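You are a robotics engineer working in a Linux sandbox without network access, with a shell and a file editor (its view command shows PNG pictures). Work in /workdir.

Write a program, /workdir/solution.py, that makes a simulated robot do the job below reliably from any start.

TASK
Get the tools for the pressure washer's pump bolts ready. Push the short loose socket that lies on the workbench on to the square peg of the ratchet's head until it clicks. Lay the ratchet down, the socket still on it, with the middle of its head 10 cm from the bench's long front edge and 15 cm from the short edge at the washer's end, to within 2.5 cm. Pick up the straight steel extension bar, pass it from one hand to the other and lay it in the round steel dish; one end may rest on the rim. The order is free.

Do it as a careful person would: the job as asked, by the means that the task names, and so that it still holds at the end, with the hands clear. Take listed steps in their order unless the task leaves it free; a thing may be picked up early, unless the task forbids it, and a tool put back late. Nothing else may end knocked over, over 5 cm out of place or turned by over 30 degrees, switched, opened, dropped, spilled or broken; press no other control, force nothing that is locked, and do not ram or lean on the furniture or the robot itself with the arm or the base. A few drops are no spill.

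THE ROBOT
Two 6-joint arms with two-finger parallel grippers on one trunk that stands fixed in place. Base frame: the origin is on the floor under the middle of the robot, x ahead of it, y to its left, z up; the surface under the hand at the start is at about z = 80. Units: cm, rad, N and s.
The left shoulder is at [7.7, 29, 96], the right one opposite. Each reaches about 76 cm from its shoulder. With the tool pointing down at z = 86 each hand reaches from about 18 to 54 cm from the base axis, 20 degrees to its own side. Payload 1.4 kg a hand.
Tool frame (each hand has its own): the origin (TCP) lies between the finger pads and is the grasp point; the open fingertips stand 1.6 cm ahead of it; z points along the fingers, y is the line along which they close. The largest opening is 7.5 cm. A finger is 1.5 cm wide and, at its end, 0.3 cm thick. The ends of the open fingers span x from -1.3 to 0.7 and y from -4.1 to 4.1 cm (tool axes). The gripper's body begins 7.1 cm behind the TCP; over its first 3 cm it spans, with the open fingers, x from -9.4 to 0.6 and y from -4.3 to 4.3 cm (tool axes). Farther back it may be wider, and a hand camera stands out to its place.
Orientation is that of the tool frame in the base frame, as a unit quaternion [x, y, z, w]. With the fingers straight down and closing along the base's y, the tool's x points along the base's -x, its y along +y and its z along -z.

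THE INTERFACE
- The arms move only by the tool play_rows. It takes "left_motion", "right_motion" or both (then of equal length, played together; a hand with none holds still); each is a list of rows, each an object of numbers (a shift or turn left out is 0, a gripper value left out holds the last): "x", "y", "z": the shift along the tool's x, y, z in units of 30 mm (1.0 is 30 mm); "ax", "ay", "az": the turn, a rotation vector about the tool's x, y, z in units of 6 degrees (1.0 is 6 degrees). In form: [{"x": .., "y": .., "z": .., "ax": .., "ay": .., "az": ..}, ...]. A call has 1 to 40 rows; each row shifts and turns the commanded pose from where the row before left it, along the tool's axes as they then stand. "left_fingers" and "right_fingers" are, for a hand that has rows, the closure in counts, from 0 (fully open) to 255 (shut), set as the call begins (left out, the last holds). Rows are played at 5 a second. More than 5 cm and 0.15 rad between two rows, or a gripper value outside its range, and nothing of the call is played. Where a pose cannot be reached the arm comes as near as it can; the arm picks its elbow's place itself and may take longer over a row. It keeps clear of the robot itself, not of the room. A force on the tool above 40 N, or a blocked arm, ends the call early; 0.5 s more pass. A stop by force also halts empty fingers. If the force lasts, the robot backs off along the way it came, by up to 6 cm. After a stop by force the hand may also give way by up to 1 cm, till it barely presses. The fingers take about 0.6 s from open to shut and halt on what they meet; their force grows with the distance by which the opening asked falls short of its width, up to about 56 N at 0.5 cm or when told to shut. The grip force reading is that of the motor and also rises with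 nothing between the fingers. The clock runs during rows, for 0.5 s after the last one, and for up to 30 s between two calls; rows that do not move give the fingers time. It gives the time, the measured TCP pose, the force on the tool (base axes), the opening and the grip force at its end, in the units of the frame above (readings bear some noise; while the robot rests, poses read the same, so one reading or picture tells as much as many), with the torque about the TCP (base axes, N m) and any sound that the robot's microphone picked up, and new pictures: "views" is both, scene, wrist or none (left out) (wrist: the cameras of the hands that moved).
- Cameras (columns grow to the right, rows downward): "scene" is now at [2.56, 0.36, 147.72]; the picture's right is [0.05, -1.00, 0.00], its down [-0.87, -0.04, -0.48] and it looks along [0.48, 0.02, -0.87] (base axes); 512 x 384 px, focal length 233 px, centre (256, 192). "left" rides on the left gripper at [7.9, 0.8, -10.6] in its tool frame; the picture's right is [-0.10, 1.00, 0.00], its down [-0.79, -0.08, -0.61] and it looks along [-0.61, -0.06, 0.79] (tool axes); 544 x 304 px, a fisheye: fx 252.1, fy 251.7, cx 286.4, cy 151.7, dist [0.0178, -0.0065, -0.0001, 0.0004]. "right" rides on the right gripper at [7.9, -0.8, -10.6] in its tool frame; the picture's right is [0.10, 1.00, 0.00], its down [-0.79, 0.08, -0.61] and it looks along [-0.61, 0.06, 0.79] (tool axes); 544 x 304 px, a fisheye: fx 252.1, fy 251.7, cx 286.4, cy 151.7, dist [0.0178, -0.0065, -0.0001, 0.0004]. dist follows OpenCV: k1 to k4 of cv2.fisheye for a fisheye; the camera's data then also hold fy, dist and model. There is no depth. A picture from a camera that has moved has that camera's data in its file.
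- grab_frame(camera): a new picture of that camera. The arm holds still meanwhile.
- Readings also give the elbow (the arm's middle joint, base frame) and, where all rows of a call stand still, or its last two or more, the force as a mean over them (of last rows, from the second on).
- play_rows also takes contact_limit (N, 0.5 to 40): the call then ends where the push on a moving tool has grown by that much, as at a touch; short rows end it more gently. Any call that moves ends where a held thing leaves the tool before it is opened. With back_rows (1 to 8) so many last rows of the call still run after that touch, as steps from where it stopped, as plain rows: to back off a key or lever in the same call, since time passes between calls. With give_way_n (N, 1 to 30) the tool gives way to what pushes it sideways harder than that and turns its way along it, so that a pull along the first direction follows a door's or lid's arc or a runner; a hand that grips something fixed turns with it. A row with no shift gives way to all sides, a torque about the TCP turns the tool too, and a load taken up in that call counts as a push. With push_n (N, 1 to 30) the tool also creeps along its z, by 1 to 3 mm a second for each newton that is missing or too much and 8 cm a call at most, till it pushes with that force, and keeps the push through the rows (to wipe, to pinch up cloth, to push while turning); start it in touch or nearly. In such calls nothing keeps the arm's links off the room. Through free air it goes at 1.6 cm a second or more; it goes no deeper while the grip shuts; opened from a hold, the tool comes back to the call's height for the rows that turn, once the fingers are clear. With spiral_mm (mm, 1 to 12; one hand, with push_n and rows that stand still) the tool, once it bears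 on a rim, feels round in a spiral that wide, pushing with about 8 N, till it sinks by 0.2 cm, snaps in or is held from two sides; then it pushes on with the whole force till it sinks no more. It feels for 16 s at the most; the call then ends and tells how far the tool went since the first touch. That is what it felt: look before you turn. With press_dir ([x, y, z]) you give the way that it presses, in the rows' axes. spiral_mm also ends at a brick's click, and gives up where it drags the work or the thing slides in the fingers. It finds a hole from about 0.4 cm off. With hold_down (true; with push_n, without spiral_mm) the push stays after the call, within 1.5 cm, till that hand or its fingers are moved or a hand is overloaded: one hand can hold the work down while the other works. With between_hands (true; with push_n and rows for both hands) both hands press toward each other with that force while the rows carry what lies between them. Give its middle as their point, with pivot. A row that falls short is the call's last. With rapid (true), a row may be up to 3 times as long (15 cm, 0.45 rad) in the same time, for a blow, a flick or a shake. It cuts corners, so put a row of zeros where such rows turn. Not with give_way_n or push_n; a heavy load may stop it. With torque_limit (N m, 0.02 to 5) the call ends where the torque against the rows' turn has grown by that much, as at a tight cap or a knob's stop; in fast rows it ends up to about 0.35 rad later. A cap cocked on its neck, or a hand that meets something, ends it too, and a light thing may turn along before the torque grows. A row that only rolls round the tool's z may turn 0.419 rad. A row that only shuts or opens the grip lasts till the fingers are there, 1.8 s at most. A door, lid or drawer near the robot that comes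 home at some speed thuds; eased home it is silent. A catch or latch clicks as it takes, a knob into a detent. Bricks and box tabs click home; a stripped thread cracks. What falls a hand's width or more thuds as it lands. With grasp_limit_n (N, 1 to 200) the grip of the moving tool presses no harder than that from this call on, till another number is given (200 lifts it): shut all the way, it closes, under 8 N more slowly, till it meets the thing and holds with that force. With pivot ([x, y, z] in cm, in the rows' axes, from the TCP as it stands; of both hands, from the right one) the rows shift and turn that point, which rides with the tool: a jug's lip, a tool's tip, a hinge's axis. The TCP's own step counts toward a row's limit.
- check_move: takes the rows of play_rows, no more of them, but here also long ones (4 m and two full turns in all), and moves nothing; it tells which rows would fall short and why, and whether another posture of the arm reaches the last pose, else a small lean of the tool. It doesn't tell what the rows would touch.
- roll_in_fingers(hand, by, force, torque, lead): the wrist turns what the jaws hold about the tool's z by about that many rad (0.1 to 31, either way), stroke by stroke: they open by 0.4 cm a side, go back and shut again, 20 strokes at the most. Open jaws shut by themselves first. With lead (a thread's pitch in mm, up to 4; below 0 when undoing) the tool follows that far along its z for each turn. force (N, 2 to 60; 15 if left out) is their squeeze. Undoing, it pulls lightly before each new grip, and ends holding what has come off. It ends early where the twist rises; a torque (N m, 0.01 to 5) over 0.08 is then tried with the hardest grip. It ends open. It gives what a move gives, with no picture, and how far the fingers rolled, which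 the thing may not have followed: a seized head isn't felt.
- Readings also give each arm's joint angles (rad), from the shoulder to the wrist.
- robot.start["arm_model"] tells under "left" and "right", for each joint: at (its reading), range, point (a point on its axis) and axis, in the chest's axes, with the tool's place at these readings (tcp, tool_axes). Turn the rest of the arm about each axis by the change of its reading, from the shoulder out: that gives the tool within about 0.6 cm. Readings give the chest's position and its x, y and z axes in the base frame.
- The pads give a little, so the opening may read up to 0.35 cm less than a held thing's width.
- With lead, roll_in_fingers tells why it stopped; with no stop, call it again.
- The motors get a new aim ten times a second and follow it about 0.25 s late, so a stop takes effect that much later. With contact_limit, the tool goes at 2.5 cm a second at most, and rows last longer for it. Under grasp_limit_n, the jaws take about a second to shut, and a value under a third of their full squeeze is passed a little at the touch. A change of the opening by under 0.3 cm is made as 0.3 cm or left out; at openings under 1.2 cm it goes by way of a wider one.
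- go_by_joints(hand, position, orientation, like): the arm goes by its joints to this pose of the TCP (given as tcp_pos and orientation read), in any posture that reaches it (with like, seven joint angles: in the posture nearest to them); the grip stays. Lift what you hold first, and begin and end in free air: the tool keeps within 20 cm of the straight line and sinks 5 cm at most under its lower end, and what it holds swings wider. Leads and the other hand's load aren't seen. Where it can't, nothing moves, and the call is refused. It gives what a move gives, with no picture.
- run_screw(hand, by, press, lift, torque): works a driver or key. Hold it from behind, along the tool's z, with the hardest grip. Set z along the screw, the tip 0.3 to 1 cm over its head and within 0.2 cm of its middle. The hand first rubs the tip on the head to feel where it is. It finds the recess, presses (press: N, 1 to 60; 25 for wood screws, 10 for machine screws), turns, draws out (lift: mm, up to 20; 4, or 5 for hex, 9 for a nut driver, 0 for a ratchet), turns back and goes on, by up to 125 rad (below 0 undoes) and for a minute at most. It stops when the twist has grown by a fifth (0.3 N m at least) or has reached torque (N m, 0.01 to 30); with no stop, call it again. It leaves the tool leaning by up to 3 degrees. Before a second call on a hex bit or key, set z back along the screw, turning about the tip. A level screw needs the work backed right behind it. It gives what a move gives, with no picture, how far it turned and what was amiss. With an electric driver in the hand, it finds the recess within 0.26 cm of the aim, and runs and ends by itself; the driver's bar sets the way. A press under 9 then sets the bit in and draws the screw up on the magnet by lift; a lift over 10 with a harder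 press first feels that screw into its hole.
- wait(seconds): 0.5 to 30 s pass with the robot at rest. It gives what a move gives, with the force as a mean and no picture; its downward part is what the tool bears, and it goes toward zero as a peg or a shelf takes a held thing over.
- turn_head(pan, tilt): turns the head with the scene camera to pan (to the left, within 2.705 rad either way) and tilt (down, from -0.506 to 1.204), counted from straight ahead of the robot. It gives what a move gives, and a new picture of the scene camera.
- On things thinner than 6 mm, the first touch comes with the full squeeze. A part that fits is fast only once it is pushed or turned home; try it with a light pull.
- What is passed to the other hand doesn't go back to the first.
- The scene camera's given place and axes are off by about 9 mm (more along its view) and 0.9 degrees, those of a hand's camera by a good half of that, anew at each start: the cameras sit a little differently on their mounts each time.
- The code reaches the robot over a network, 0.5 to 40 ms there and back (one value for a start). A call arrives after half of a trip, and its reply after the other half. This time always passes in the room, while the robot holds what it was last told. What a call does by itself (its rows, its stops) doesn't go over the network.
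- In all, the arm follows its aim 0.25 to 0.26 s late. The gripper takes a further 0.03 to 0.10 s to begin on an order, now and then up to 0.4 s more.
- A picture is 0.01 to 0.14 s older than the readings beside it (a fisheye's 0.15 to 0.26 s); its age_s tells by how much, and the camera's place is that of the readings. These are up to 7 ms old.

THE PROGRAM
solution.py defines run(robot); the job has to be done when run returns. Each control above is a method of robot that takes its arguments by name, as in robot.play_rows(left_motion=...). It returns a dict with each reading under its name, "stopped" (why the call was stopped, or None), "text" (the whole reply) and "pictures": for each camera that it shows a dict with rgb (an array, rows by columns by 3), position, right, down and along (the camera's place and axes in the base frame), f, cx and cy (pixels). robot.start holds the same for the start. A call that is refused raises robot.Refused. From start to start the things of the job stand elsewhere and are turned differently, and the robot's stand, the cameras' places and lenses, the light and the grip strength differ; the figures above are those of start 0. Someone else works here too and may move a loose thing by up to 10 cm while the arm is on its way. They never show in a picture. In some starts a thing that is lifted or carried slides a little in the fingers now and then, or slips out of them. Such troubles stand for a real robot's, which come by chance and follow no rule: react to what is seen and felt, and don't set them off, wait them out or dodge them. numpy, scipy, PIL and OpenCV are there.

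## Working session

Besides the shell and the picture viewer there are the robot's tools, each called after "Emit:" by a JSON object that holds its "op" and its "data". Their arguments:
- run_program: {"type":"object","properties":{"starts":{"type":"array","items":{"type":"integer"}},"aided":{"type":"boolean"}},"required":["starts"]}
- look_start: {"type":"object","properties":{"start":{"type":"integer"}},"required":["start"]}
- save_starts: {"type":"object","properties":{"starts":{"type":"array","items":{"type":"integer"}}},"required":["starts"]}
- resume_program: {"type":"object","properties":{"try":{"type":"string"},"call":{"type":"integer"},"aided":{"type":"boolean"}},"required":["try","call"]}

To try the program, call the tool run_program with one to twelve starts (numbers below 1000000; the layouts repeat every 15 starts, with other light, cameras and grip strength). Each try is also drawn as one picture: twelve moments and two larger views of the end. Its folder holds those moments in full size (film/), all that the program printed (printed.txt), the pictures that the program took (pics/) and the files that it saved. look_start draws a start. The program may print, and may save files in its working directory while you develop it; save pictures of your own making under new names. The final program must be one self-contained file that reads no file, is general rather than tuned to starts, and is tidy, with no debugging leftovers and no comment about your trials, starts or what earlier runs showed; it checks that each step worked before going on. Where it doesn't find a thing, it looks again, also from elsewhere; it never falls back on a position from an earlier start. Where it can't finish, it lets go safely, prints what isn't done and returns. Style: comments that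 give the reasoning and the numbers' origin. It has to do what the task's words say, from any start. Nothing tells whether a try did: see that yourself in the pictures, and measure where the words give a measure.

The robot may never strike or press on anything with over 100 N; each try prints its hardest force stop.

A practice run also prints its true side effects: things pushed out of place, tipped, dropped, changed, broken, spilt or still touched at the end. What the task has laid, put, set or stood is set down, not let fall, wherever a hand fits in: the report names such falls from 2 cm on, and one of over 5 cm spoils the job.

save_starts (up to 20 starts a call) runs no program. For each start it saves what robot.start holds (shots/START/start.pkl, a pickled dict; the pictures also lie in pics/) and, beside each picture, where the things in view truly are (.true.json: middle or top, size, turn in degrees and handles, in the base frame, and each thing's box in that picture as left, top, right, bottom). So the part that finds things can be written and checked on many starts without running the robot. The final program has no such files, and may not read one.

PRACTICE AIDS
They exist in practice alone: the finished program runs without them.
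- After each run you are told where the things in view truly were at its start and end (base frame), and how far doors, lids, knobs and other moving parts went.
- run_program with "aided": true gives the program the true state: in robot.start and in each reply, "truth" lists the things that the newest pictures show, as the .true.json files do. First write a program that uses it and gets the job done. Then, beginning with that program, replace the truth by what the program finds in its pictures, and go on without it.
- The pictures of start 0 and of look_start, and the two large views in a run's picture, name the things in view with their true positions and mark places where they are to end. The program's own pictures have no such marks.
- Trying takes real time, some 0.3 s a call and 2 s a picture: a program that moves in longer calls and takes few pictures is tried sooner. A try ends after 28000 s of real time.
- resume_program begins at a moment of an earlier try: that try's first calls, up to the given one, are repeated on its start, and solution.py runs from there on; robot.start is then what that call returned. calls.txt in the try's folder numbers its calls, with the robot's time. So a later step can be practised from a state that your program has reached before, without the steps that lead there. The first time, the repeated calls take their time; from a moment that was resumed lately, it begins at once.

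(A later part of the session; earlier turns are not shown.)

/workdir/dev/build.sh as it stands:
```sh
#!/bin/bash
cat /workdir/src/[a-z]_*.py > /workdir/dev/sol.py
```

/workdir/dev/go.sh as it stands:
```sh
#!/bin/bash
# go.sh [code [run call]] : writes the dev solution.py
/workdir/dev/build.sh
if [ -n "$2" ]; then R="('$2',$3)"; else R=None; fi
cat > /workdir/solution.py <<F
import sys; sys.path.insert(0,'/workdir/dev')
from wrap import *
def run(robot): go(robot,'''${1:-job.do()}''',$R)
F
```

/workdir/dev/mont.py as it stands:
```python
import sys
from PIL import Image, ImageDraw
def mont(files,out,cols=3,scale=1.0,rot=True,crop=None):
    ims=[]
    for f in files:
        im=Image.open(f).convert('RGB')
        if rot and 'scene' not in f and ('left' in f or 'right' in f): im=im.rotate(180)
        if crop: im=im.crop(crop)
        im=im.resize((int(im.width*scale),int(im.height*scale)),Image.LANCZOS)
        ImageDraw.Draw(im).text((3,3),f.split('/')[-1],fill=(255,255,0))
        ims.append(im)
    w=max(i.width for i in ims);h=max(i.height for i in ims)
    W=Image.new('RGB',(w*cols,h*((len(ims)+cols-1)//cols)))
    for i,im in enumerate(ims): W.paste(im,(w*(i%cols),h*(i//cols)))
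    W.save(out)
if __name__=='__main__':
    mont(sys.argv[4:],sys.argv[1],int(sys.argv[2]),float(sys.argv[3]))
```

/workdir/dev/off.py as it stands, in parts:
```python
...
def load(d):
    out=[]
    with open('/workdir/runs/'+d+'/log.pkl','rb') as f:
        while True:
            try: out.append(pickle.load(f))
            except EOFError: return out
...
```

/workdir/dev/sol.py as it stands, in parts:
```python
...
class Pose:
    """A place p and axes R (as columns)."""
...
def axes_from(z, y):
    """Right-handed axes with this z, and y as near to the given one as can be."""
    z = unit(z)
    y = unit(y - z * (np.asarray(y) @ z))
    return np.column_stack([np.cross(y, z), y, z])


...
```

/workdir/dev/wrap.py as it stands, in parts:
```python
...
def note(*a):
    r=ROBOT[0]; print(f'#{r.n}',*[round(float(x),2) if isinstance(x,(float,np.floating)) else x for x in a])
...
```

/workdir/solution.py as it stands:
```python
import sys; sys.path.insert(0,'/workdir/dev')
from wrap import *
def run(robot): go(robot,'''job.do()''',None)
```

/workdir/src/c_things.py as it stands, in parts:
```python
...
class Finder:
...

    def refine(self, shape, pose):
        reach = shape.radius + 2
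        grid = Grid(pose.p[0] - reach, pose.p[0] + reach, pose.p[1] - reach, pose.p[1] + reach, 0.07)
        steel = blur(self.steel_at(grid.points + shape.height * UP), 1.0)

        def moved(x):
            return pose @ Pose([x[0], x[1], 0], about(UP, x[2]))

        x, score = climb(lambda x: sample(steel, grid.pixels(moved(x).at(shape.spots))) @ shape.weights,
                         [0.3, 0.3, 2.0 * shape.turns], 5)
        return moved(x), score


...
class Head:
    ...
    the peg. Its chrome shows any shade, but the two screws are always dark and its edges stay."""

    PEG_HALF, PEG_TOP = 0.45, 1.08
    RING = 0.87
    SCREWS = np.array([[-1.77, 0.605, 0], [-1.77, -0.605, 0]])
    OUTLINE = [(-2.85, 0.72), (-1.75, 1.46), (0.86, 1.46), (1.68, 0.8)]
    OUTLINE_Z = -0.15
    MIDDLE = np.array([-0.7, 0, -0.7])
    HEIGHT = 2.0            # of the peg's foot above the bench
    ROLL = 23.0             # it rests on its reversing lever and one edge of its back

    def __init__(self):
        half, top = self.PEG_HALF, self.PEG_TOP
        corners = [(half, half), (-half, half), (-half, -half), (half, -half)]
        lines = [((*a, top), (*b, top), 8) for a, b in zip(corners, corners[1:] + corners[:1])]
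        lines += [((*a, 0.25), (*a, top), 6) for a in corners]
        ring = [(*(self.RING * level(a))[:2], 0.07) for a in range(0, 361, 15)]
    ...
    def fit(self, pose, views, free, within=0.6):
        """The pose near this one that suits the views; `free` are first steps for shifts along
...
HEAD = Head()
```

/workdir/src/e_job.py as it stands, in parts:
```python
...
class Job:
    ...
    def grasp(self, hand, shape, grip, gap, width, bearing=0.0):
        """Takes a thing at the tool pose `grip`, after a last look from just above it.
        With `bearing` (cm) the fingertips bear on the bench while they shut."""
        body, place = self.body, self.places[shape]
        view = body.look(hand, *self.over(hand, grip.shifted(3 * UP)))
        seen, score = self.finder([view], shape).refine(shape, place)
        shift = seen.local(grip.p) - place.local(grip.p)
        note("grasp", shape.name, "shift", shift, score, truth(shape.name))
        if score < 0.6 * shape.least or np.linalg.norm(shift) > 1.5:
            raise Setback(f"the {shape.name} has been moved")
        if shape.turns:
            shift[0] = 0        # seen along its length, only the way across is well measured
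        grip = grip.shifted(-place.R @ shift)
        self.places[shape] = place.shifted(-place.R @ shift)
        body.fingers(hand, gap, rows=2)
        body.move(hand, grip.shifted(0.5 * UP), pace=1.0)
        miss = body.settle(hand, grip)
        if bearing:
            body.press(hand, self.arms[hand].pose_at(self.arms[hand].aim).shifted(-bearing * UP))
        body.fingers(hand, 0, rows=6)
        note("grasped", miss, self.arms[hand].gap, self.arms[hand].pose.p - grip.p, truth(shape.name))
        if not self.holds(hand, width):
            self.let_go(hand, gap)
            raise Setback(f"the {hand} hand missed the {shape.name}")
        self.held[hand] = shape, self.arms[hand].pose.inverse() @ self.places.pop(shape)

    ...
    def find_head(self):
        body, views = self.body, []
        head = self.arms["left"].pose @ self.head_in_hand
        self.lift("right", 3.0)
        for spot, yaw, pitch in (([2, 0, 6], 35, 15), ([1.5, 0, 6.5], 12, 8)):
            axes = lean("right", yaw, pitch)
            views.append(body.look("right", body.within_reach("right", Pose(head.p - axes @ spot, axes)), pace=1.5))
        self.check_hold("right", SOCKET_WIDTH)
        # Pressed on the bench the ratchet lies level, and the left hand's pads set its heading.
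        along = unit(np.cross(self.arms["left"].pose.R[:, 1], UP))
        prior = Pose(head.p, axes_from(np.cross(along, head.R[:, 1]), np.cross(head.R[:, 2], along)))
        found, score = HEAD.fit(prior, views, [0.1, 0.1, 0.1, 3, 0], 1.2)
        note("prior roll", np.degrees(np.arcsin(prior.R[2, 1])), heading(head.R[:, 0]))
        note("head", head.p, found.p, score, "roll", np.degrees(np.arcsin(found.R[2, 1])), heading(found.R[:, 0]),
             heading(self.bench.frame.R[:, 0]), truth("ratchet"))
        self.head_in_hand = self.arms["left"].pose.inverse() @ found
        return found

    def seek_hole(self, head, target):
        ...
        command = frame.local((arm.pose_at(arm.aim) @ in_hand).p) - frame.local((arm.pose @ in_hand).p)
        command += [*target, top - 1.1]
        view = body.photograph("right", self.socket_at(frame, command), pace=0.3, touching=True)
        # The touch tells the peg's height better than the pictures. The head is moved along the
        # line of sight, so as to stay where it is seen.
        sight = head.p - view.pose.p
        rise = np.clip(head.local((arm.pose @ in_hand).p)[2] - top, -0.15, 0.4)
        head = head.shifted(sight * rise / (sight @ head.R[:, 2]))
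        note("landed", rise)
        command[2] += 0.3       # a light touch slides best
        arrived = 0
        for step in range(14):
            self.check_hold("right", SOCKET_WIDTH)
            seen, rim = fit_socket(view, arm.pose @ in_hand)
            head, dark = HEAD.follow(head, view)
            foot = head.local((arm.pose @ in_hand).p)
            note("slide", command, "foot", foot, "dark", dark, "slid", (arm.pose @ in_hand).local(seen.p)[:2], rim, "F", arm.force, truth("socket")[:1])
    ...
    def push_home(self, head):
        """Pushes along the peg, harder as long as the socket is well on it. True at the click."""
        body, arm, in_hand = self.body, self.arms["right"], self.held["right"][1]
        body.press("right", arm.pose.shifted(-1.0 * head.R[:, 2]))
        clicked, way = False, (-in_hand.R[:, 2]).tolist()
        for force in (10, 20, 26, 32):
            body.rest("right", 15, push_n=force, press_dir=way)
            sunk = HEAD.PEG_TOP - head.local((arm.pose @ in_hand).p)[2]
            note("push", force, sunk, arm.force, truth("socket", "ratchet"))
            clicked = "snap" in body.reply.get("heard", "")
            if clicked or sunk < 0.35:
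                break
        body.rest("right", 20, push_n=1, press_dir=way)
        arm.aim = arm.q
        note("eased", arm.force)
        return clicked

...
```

```bash
cd /workdir; for s in 44 3; do echo == $s; cat runs/028_start$s/dev.txt | cut -c1-230; done; ls -la runs/028_start44
```

```text
== 44
#16 stock dish [ 53.94 -16.89  80.  ] 0.0 0.69
#16 stock ratchet [51.31  7.74 80.  ] -90.5 0.69
#16 stock extension bar [ 37.4  -18.76  80.  ] -4.25 0.59
#16 stock socket [39.98  0.2  80.  ] 0.0 0.82
#16 >>> fit_socket_on t 45.5
#17 locate socket [40.02  0.2  80.  ] 0.0 0.86 [('sock', [40.0, 0.0, 81.3], -90.0, 0)]
#18 grasp socket shift [ 0.08 -0.02  0.  ] 0.8 [('sock', [40.0, 0.0, 81.3], -90.0, 0)]
#25 grasped 0.07 1.87 [-0.04  0.08 -0.06] [('sock', [40.0, 0.2, 81.4], -90.0, 1)]
#26 socket in hand [-0.13  0.02  2.3 ] [ 0.01  0.   -1.  ] 0.67 [ 0.01  0.   -1.  ] [ 0.01  0.06 -0.06]
#29 >>> take_ratchet t 95.7
#30 locate ratchet [51.31  7.66 80.  ] -90.38 0.71 [('ratc', [51.2, 8.6, 81.6], -90.0, 23)]
#31 grasp ratchet shift [-1.33  0.07  0.  ] 0.59 [('ratc', [51.2, 8.6, 81.6], -90.0, 23)]
#35 grasped 0.07 1.15 [ 0.16 -0.02  0.13] [('ratc', [51.4, 8.6, 81.6], -91.0, 17)]
#43 set down left [ 1.11 -0.79  0.05] [1.  1.7 7.7]
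#43 work place [39.5  -3.22 82.  ] [40.64 -4.01 82.59] [('ratc', [39.3, 4.2, 81.6], -78.0, 13)]
#43 >>> find_head t 130.0
#47 prior roll 15.21 -77.9
#47 head [40.64 -4.01 82.59] [40.68 -3.64 82.47] 1.35 roll 11.83 -77.23 0.0 [('ratc', [39.4, 4.1, 81.6], -78.0, 13)]
#52 landed -0.15
#52 slide [-0.12  0.02  0.54] foot [-0.15  0.4   1.02] dark 0.77 slid [-0.02 -0.  ] 0.65 F [-0.6  0.3  1.9] [('sock', [40.7, -3.8, 84.7], -78.0, 13)]
#53 slide [-0.   -0.31  0.54] foot [-0.06  0.14  0.72] dark 0.75 slid [-0.04  0.01] 0.67 F [ 0.9  0.5 -0.5] [('sock', [40.5, -3.9, 84.3], -78.0, 13)]
#55 push 10 0.91 [-5.6 -2.6 10.3] [('ratc', [39.4, 4.1, 81.6], -78.0, 13), ('sock', [40.6, -3.9, 83.9], -77.0, 13)]
   [#56 play_rows] heard: snap
#56 push 20 1.67 [-9.1 -6.5 20.4] [('ratc', [39.4, 4.1, 81.6], -78.0, 13), ('sock', [40.8, -3.9, 83.4], -77.0, 12)]
#57 eased [1.6 1.6 5.1]
#61 >>> lay_ratchet t 173.8
#70 set down left [ 0.73 -0.11  0.37] [-0.1 -1.9  3. ]
#74 locate ratchet [39.62 18.16 80.  ] -61.12 0.71 [('ratc', [39.0, 18.7, 81.6], -61.0, 23)]
#74 laid [ 11.17 -15.19   1.36] [('ratc', [39.0, 18.7, 81.6], -61.0, 23), ('sock', [42.4, 11.3, 83.3], -60.0, 23)]
#74 >>> take_bar t 197.1
#75 locate extension bar [ 37.82 -18.91  80.  ] -5.0 0.68 [('exte', [36.8, -18.8, 80.7], -91.0, 91)]
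#75 bar grip 35 20 0 0.37
#76 grasp extension bar shift [0.08 0.09 0.  ] 0.68 [('exte', [36.8, -18.8, 80.7], -91.0, 91)]
#84 grasped 0.35 1.13 [ 0.18 -0.4   0.31] [('exte', [36.6, -20.2, 80.7], -111.0, 91)]
#84 >>> pass_bar t 225.6
#86 bar offered [39.16 -3.95 86.12] [('exte', [39.0, -3.3, 86.2], 174.0, 89)]
#94 both 1.6 1.13 [0.7 1.3 0.5] [ 2.  -0.8 -2.1] [('exte', [38.9, -2.5, 86.0], 167.0, 88)]
#98 >>> lay_bar t 257.9
#99 locate dish [ 53.71 -17.14  80.  ] 0.0 0.46 []
#99 dish goal [ 47.16 -18.01  84.48] 0.62
#104 set down right [0.51 0.19 0.09] [3.9 1.1 4.1]
#105 [('exte', [52.7, -17.2, 83.7], -180.0, 103), ('stee', [54.0, -17.0, 82.2], -90.0, 1)]
#109 [('exte', [52.7, -17.2, 83.7], -172.0, 104), ('stee', [53.9, -17.1, 82.1], -90.0, 0)]
calls 110 real time 567 cpu 61
== 3
#16 stock dish [ 59.98 -21.72  80.  ] 0.0 0.62
#16 stock ratchet [53.49 -1.34 80.  ] -90.0 0.72
#16 stock extension bar [ 43.55 -23.76  80.  ] -3.75 0.62
#16 stock socket [45.89 -4.74 80.  ] 0.0 0.79
#16 >>> fit_socket_on t 46.5
#17 locate socket [45.96 -4.76 80.  ] 0.0 0.87 [('sock', [45.0, -5.0, 81.3], -90.0, 0)]
#18 grasp socket shift [ 0.   -0.02  0.  ] 0.85 [('sock', [45.0, -5.0, 81.3], -90.0, 0)]
#25 grasped 0.3 1.87 [ 0.14 -0.04 -0.27] [('sock', [45.0, -4.9, 81.4], -90.0, 0)]
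#26 socket in hand [0.26 0.01 2.06] [-0.07 -0.   -1.  ] 0.76 [-0.07 -0.   -1.  ] [-0.01  0.09 -0.06]
#28 >>> take_ratchet t 97.0
#29 locate ratchet [53.52 -1.42 80.  ] -89.63 0.71 [('ratc', [52.5, -0.6, 81.6], -90.0, 23)]
#30 grasp ratchet shift [-1.03 -0.    0.  ] 0.61 [('ratc', [52.5, -0.6, 81.6], -90.0, 23)]
#35 grasped 0.13 1.16 [ 0.19 -0.24  0.03] [('ratc', [52.6, -0.6, 81.6], -91.0, 19)]
#45 set down left [ 0.61 -0.43  0.11] [1.2 0.  4.3]
#45 work place [45.5  -8.02 82.  ] [46.15 -8.45 82.36] [('ratc', [43.6, -0.3, 81.6], -79.0, 14)]
#45 >>> find_head t 132.3
#49 prior roll 13.57 -77.78
#49 head [46.15 -8.45 82.36] [45.98 -8.07 82.35] 1.6 roll 14.51 -77.4 0.0 [('ratc', [43.7, -0.4, 81.6], -79.0, 14)]
#53 landed -0.15
#53 slide [ 0.08 -0.09  0.21] foot [-0.05  0.16  0.82] dark 1.02 slid [0.01 0.01] 0.7 F [-1.7 -0.4  2.3] [('sock', [44.7, -8.4, 84.4], -77.0, 15)]
#55 push 10 0.83 [-7.4 -3.2 10.8] [('ratc', [43.8, -0.4, 81.6], -78.0, 14), ('sock', [44.8, -8.4, 83.9], -77.0, 15)]
   [#56 play_rows] heard: snap
#56 push 20 1.54 [-11.4  -3.8  20.4] [('ratc', [44.1, -0.2, 81.6], -78.0, 15), ('sock', [45.4, -8.2, 83.4], -77.0, 16)]
#57 eased [2.5 2.6 5.4]
#61 >>> lay_ratchet t 172.8
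#71 set down left [ 0.43 -0.25  0.44] [-1.3  0.   1.1]
#75 locate ratchet [45.04 13.83 80.  ] -60.87 0.7 [('ratc', [43.8, 14.0, 81.6], -61.0, 23)]
#75 laid [ 10.61 -14.71   1.36] [('ratc', [43.8, 14.0, 81.6], -61.0, 23), ('sock', [47.1, 6.6, 83.3], -60.0, 23)]
#75 >>> take_bar t 197.1
#76 locate extension bar [ 44.55 -24.06  80.  ] -4.75 0.64 [('exte', [41.8, -23.8, 80.7], -91.0, 91)]
#76 bar grip 42 32 8 0.26
#77 grasp extension bar shift [1.02 0.06 0.  ] 0.61 [('exte', [41.8, -23.8, 80.7], -91.0, 91)]
#85 grasped 0.33 1.07 [ 0.59 -0.6   0.64] [('exte', [42.1, -25.9, 80.8], -126.0, 91)]
#85 >>> pass_bar t 224.4
#87 bar offered [45.13 -8.65 85.77] [('exte', [44.0, -8.2, 86.0], 178.0, 89)]
#93 both 1.42 1.08 [-0.5 -1.7  0.9] [-1.  -0.3 -3.5] [('exte', [44.2, -8.2, 86.1], 176.0, 88)]
#97 >>> lay_bar t 254.4
#98 locate dish [ 59.74 -22.    80.  ] 0.0 0.48 []
#98 dish goal [ 53.16 -22.49  84.48] 0.48
#103 set down right [ 0.52  0.03 -0.39] [7.5 1.3 3.4]
#104 [('exte', [56.9, -22.2, 83.7], 106.0, 102), ('stee', [59.0, -22.0, 82.1], -90.0, 0)]
#108 [('exte', [56.6, -22.7, 83.6], 95.0, 104), ('stee', [58.6, -22.0, 82.1], -88.0, 0)]
calls 109 real time 543 cpu 62
total 212328
drwxr-xr-x  4 agent agent     4096 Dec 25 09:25 .
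drwxr-xr-x 46 agent agent     4096 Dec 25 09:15 ..
-rw-r--r--  1 agent agent     2280 Jan  1  1970 calls.txt
-rw-r--r--  1 agent agent 20218430 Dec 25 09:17 ck_16_fit_socket_on.pkl
-rw-r--r--  1 agent agent 24526860 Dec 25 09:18 ck_29_take_ratchet.pkl
-rw-r--r--  1 agent agent 27375876 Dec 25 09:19 ck_43_find_head.pkl
-rw-r--r--  1 agent agent 30289448 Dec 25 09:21 ck_61_lay_ratchet.pkl
-rw-r--r--  1 agent agent 31810218 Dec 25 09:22 ck_74_take_bar.pkl
-rw-r--r--  1 agent agent 31881143 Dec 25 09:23 ck_84_pass_bar.pkl
-rw-r--r--  1 agent agent 31741085 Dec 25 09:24 ck_98_lay_bar.pkl
-rw-r--r--  1 agent agent     3003 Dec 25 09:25 dev.txt
drwxr-xr-x  2 agent agent     4096 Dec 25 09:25 film
-rw-r--r--  1 agent agent  1443473 Jan  1  1970 film.png
-rw-r--r--  1 agent agent 18081917 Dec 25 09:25 log.pkl
drwxr-xr-x  2 agent agent     4096 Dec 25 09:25 pics
-rw-r--r--  1 agent agent        0 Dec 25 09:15 printed.txt
-rw-r--r--  1 agent agent      111 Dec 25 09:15 solution.py
```

```bash
cd /workdir && for s in 10 21; do echo == $s; cat runs/028_start$s/dev.txt | cut -c1-230 | grep -v "^  "; done
```

```text
== 10
#16 stock dish [ 54.91 -10.47  80.  ] 0.0 0.57
#16 stock ratchet [45.17 15.09 80.  ] -88.0 0.73
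#16 stock extension bar [ 38.54 -13.07  80.  ] -1.62 0.65
#16 stock socket [40.26  6.02 80.  ] 0.0 0.82
#16 >>> fit_socket_on t 45.3
#17 locate socket [40.24  6.06 80.  ] 0.0 0.82 [('sock', [40.0, 5.0, 81.3], -90.0, 0)]
#18 grasp socket shift [-0.04 -0.15  0.  ] 0.85 [('sock', [40.0, 5.0, 81.3], -90.0, 0)]
#25 grasped 0.19 1.87 [-0.07 -0.01 -0.18] [('sock', [40.0, 5.1, 81.4], -90.0, 0)]
#26 socket in hand [0.24 0.09 2.1 ] [-0.2  -0.   -0.98] 0.59 [-0.2  -0.   -0.98] [ 0.06  0.02 -0.12]
#29 >>> take_ratchet t 97.1
#30 locate ratchet [45.3  15.04 80.  ] -87.0 0.72 [('ratc', [45.2, 14.8, 81.6], -90.0, 23)]
#31 grasp ratchet shift [-1.7   0.06  0.  ] 0.6 [('ratc', [45.2, 14.8, 81.6], -90.0, 23)]
Traceback (most recent call last):
sol.Setback: the ratchet has been moved
calls 31 real time 220 cpu 39
== 21
#16 stock dish [ 49.16 -10.44  80.  ] 0.0 0.66
#16 stock ratchet [44.4   9.91 80.  ] -88.38 0.69
#16 stock extension bar [ 32.76 -12.96  80.  ] -1.75 0.64
#16 stock socket [34.54  6.04 80.  ] 0.0 0.8
#16 >>> fit_socket_on t 46.3
#17 locate socket [34.6   6.11 80.  ] 0.0 0.85 [('sock', [35.0, 5.0, 81.3], -90.0, 0)]
#18 grasp socket shift [0.04 0.   0.  ] 0.78 [('sock', [35.0, 5.0, 81.3], -90.0, 0)]
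#22 grasped 0.11 1.87 [-0.1  -0.02  0.02] [('sock', [35.0, 5.0, 81.4], -90.0, 0)]
#23 socket in hand [-0.06 -0.    2.38] [ 0. -0. -1.] 0.54 [ 0.   -0.01 -1.  ] [ 0.09 -0.   -0.06]
#26 >>> take_ratchet t 97.4
#27 locate ratchet [44.44  9.82 80.  ] -87.62 0.75 [('ratc', [44.9, 9.5, 81.6], -90.0, 23)]
#28 grasp ratchet shift [-0.94  0.05  0.  ] 0.63 [('ratc', [44.9, 9.5, 81.6], -90.0, 23)]
#33 grasped 0.13 1.16 [ 0.01 -0.08  0.06] [('ratc', [44.9, 9.5, 81.6], -90.0, 20)]
#41 set down left [ 1.34 -0.72  0.02] [-3.2  3.8 14.4]
#41 work place [34.23  2.67 82.  ] [35.6   1.97 82.57] [('ratc', [34.5, 9.1, 81.6], -78.0, 16)]
#41 >>> find_head t 130.8
#45 prior roll 16.33 -75.88
#45 head [35.6   1.97 82.57] [35.55  2.16 82.56] 1.25 roll 9.58 -75.32 2.0 [('ratc', [34.6, 9.0, 81.6], -78.0, 16)]
#50 landed -0.15
#50 slide [-0.1  -0.24  0.22] foot [-0.16  0.32  0.79] dark 0.72 slid [-0.07  0.03] 0.59 F [-0.7 -0.2  1.1] [('sock', [35.8, 1.0, 84.6], -77.0, 11)]
#52 push 10 0.39 [-0.2  0.3 11.6] [('ratc', [34.6, 8.9, 81.6], -78.0, 16), ('sock', [35.8, 1.0, 84.6], -77.0, 11)]
#53 push 20 0.52 [-3.1 -2.1 20.4] [('ratc', [34.6, 8.9, 81.6], -78.0, 16), ('sock', [35.8, 1.1, 84.5], -77.0, 11)]
#54 push 26 0.6 [-7.1 -5.5 26. ] [('ratc', [34.6, 8.9, 81.6], -78.0, 16), ('sock', [35.8, 1.1, 84.5], -77.0, 11)]
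Traceback (most recent call last):
Refused: 32 is not a number from 1 to 30
calls 55 real time 330 cpu 45
```

View /workdir/runs/028_start3/film.png

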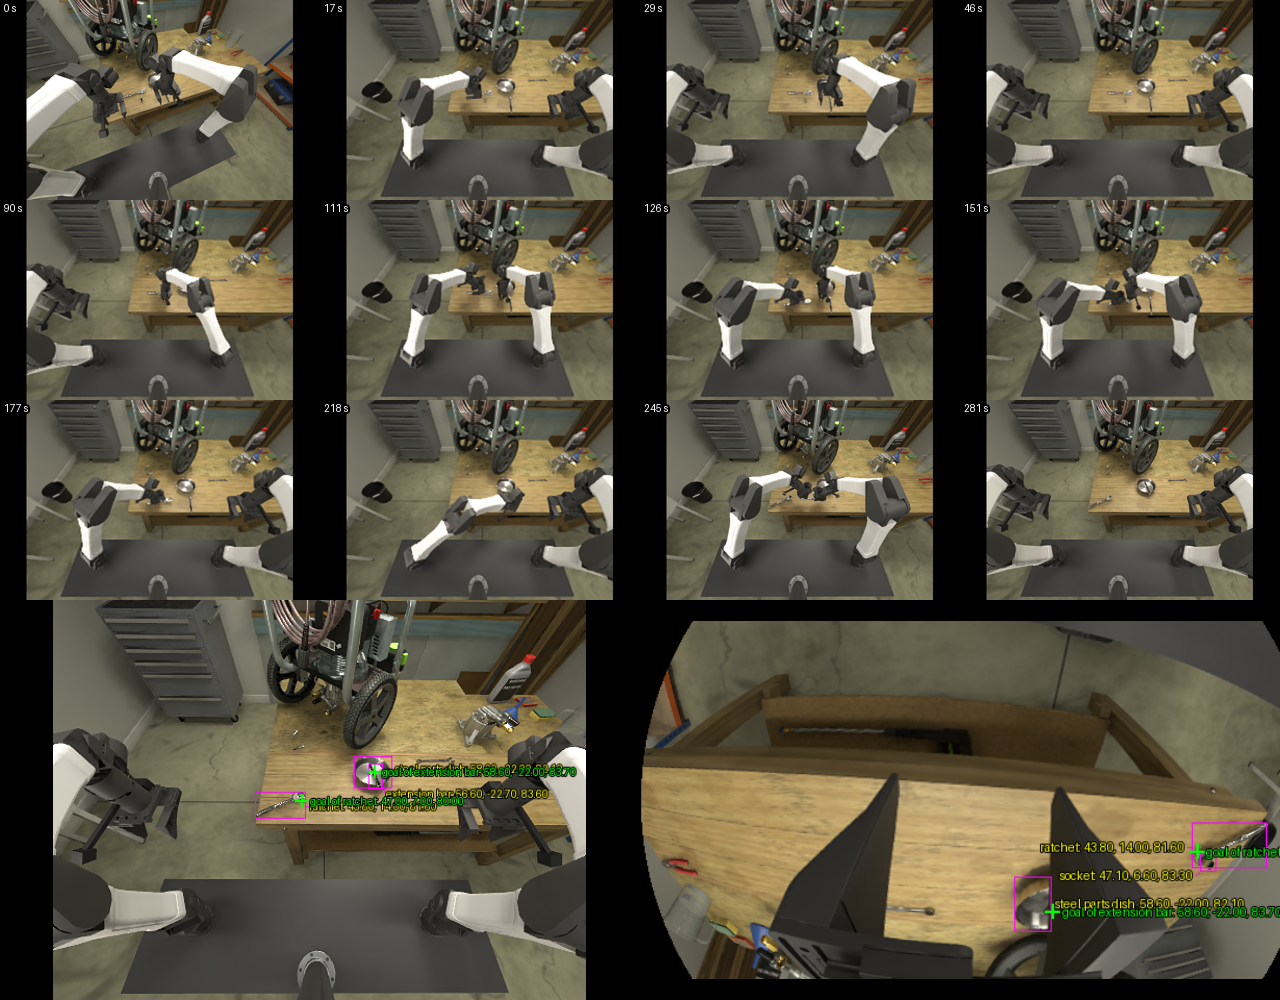

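```bash
cd /workdir && ls runs/028_start3/pics | grep png | tail -14 | tr '\n' ' '; ls runs/028_start44/pics | grep png | tail -14 | tr '\n' ' '; python3 dev/mont.py /tmp/m0.png 3 1.0 $(ls runs/028_start3/pics/*.png | tail -9); python3 dev/mont.py /tmp/m1.png 3 1.0 $(ls runs/028_start44/pics/*.png | tail -9); python3 dev/mont.py /tmp/m2.png 2 1.5 $(ls runs/028_start21/pics/*.png | tail -4); python3 -c "
import json; T=json.load(open('shots/3/000_scene.true.json')) if 0 else None" ; ls shots/3 shots/3/pics
```

```text
042_left.png 064_right.png 065_right.png 069_right.png 070_right.png 097_left.png 098_left.png 100_left.png 113_right.png 118_right.png 118_scene.png 123_right.png 130_right.png 135_right.png 062_right.png 063_right.png 068_right.png 069_right.png 071_right.png 096_left.png 097_left.png 099_left.png 112_right.png 119_right.png 119_scene.png 124_right.png 131_right.png 136_right.png shots/3:
pics
start.pkl

shots/3/pics:
000_left.json
000_left.png
000_left.true.json
000_right.json
000_right.png
000_right.true.json
000_scene.json
000_scene.png
000_scene.true.json
```

View /tmp/m0.png

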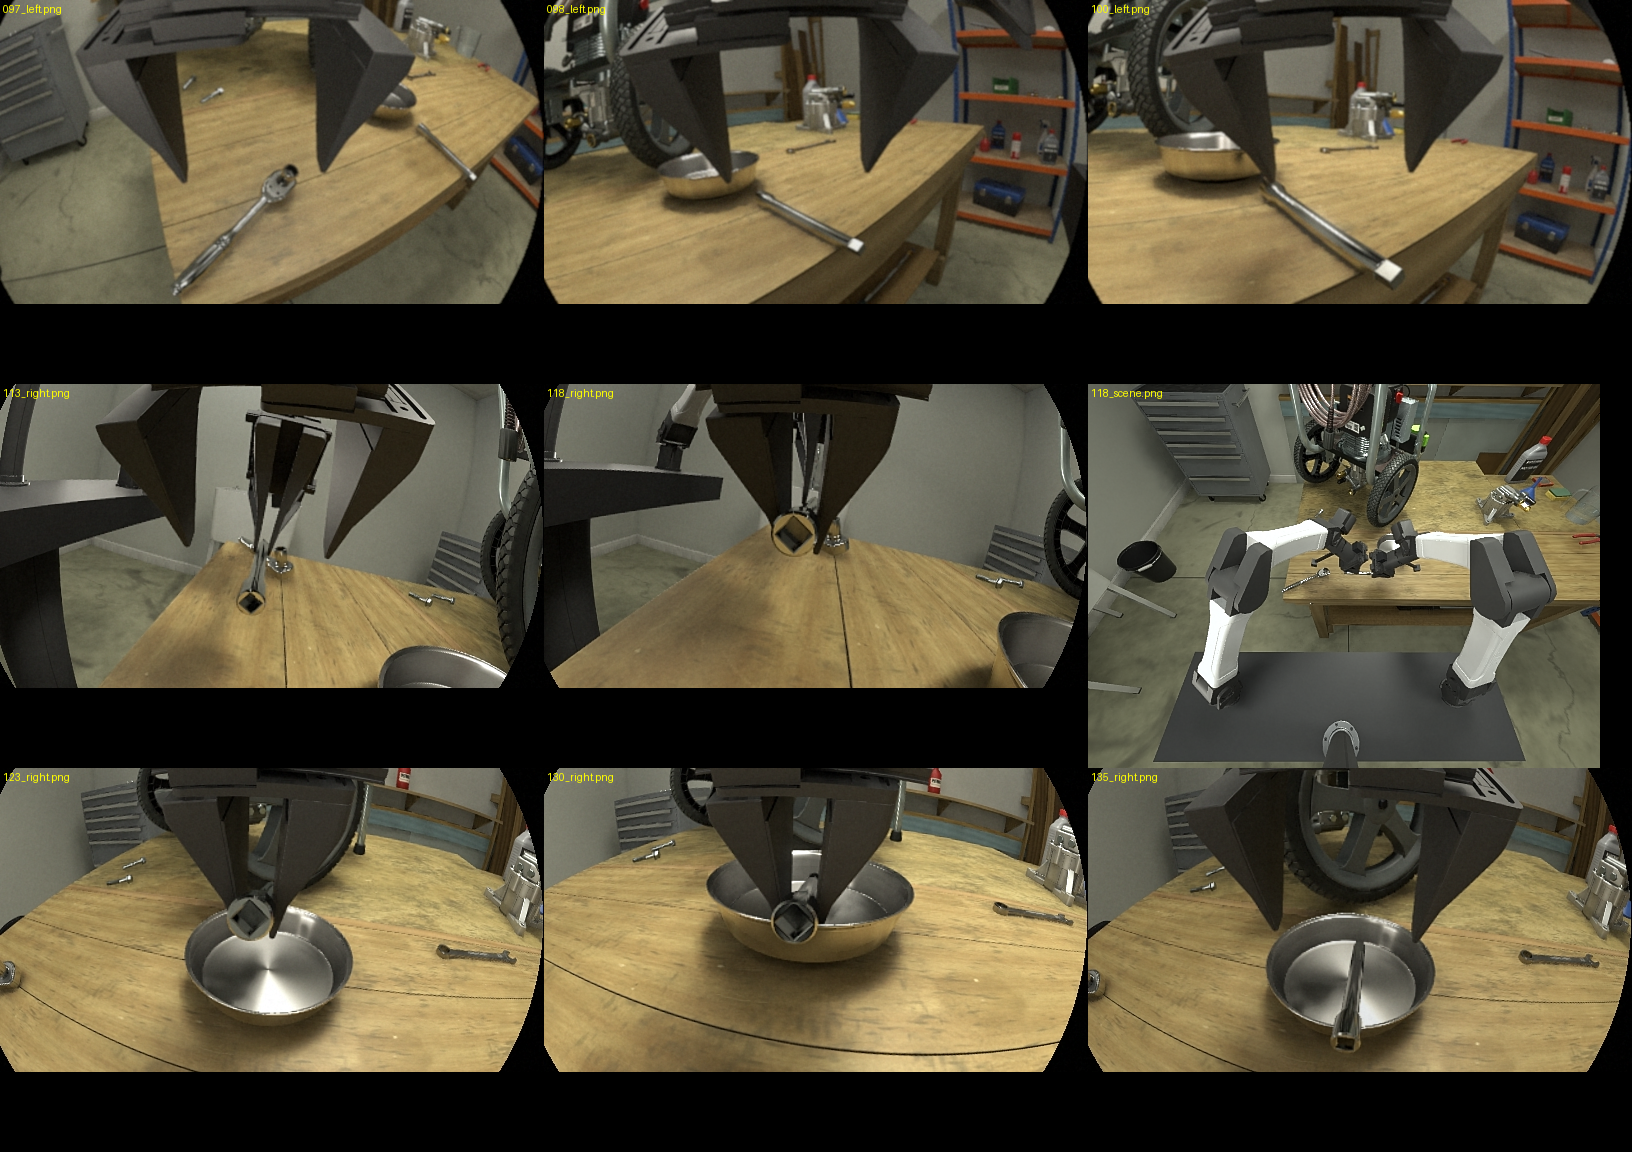

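View /tmp/m1.png

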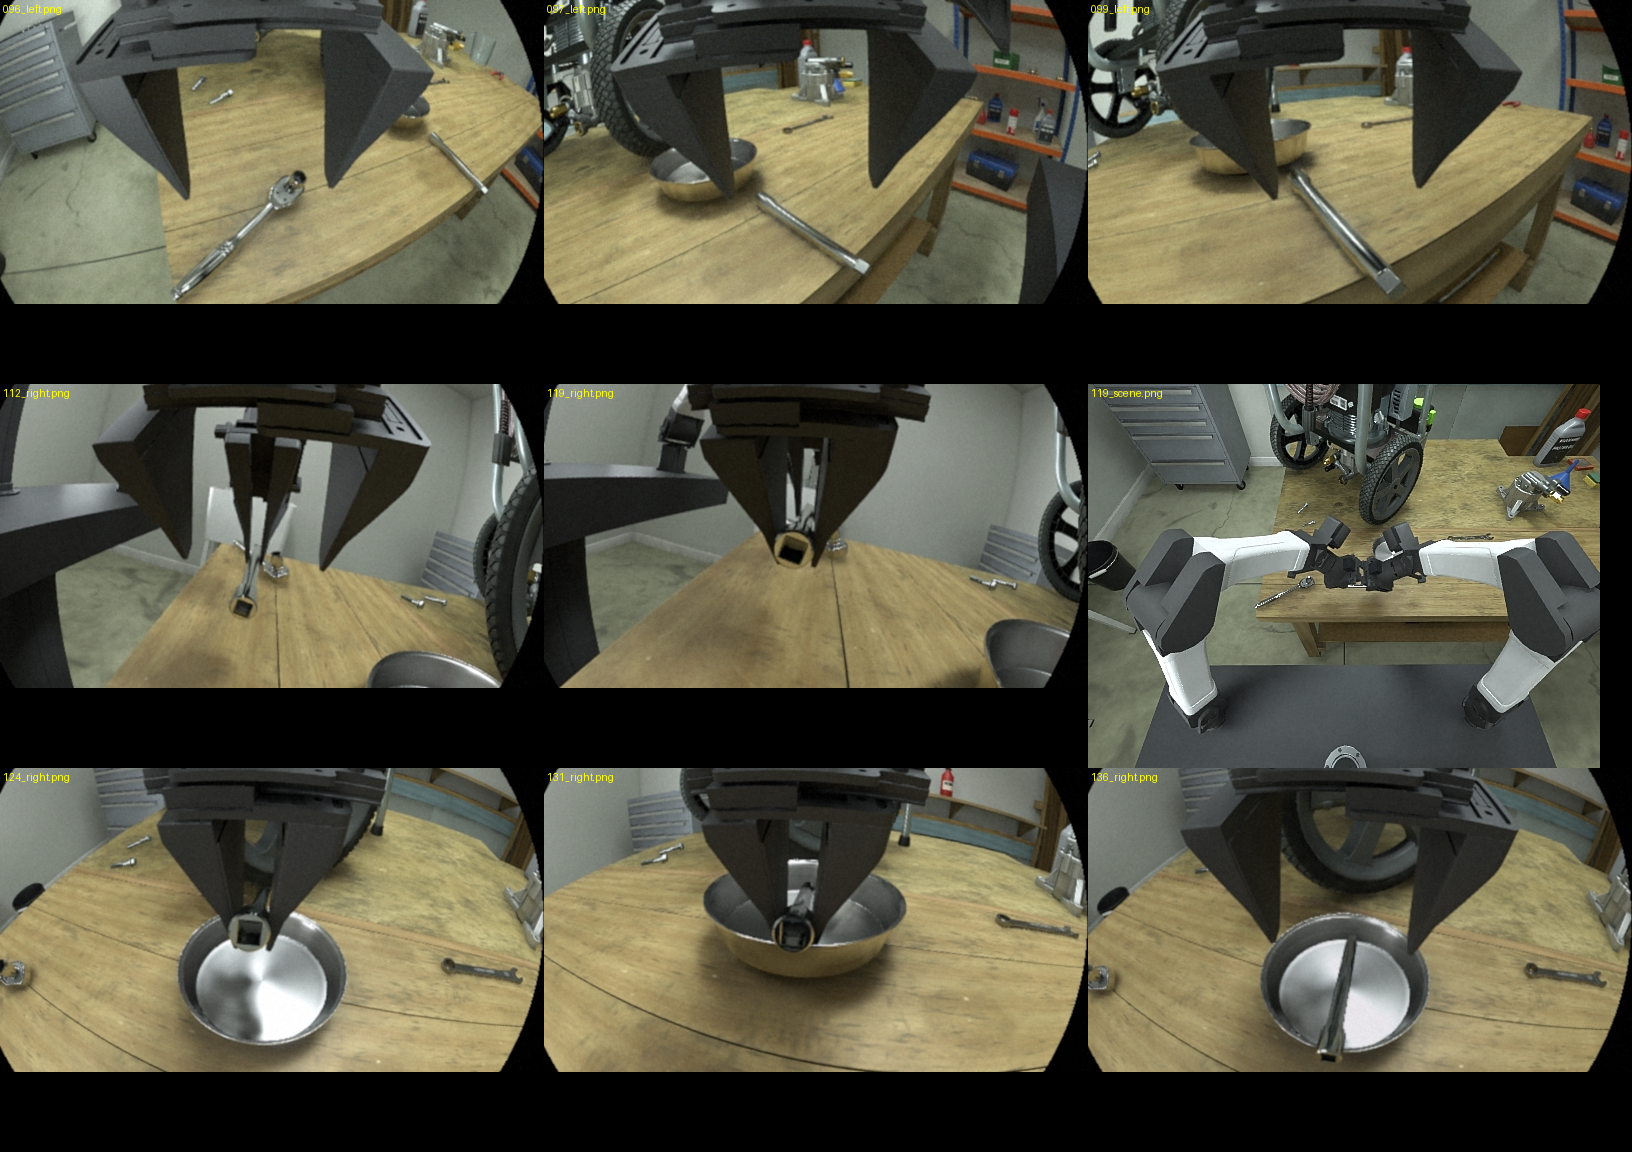

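View /tmp/m2.png

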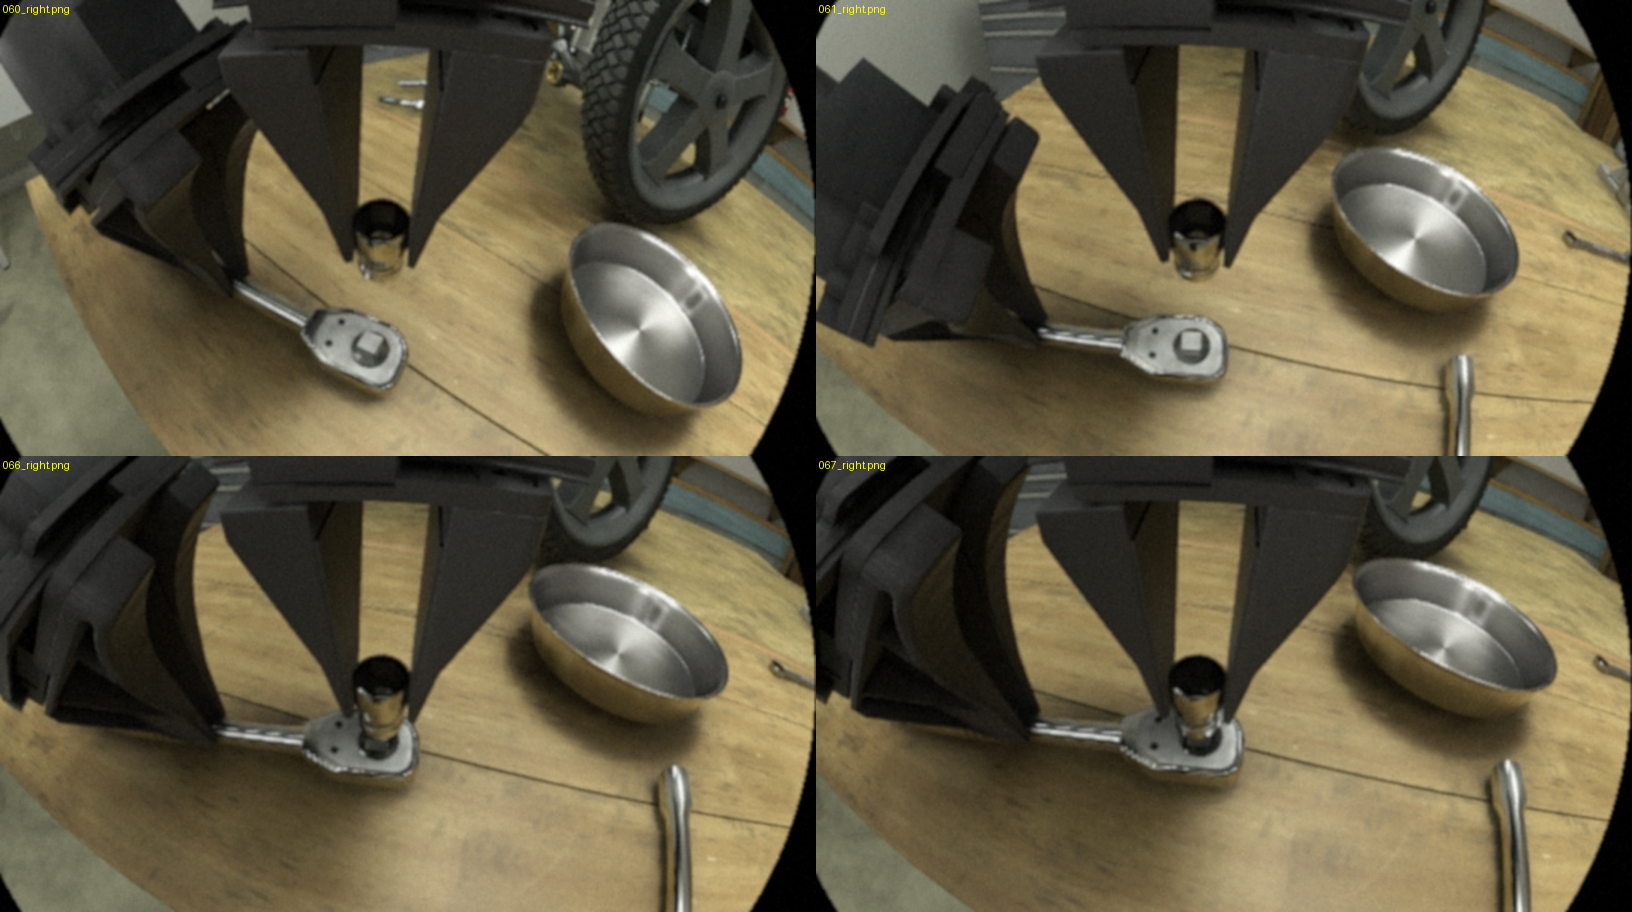

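```bash
cd /workdir && python3 - <<'E'
p='src/c_things.py'; s=open(p).read()
s=s.replace('''    def refine(self, shape, pose):
''','''    def refine(self, shape, pose, lengthwise=True):
''')
s=s.replace('''[0.3, 0.3, 2.0 * shape.turns], 5)''','''[0.3 * lengthwise, 0.3, 2.0 * shape.turns], 5)''')
s=s.replace('''    HEIGHT = 2.0            # of the peg's foot above the bench''','''    HEIGHT = 2.15           # of the peg's foot above the bench''')
open(p,'w').write(s)
p='src/e_job.py'; s=open(p).read()
s=s.replace('''.refine(shape, place)
''','''.refine(shape, place, lengthwise=not shape.turns)
''')
s=s.replace('''        prior = Pose(head.p, axes_from(''','''        prior = Pose([*head.p[:2], BENCH_Z + HEAD.HEIGHT], axes_from(''')
s=s.replace('''HEAD.fit(prior, views, [0.1, 0.1, 0.1, 3, 0], 1.2)''','''HEAD.fit(prior, views, [0.1, 0.1, 0, 3, 0], 1.2)''')
s=s.replace('''(10, 20, 26, 32)''','''(10, 20, 25, 30)''')
s=s.replace('''if clicked or sunk < 0.35:''','''if clicked or sunk < 0.5:''')
s=s.replace('''        note("landed", rise)''','''        note("landed", rise, head.p)''')
open(p,'w').write(s)
E
dev/go.sh; rm -f runs/028_*/ck_16*
```

```text
(no output)
```

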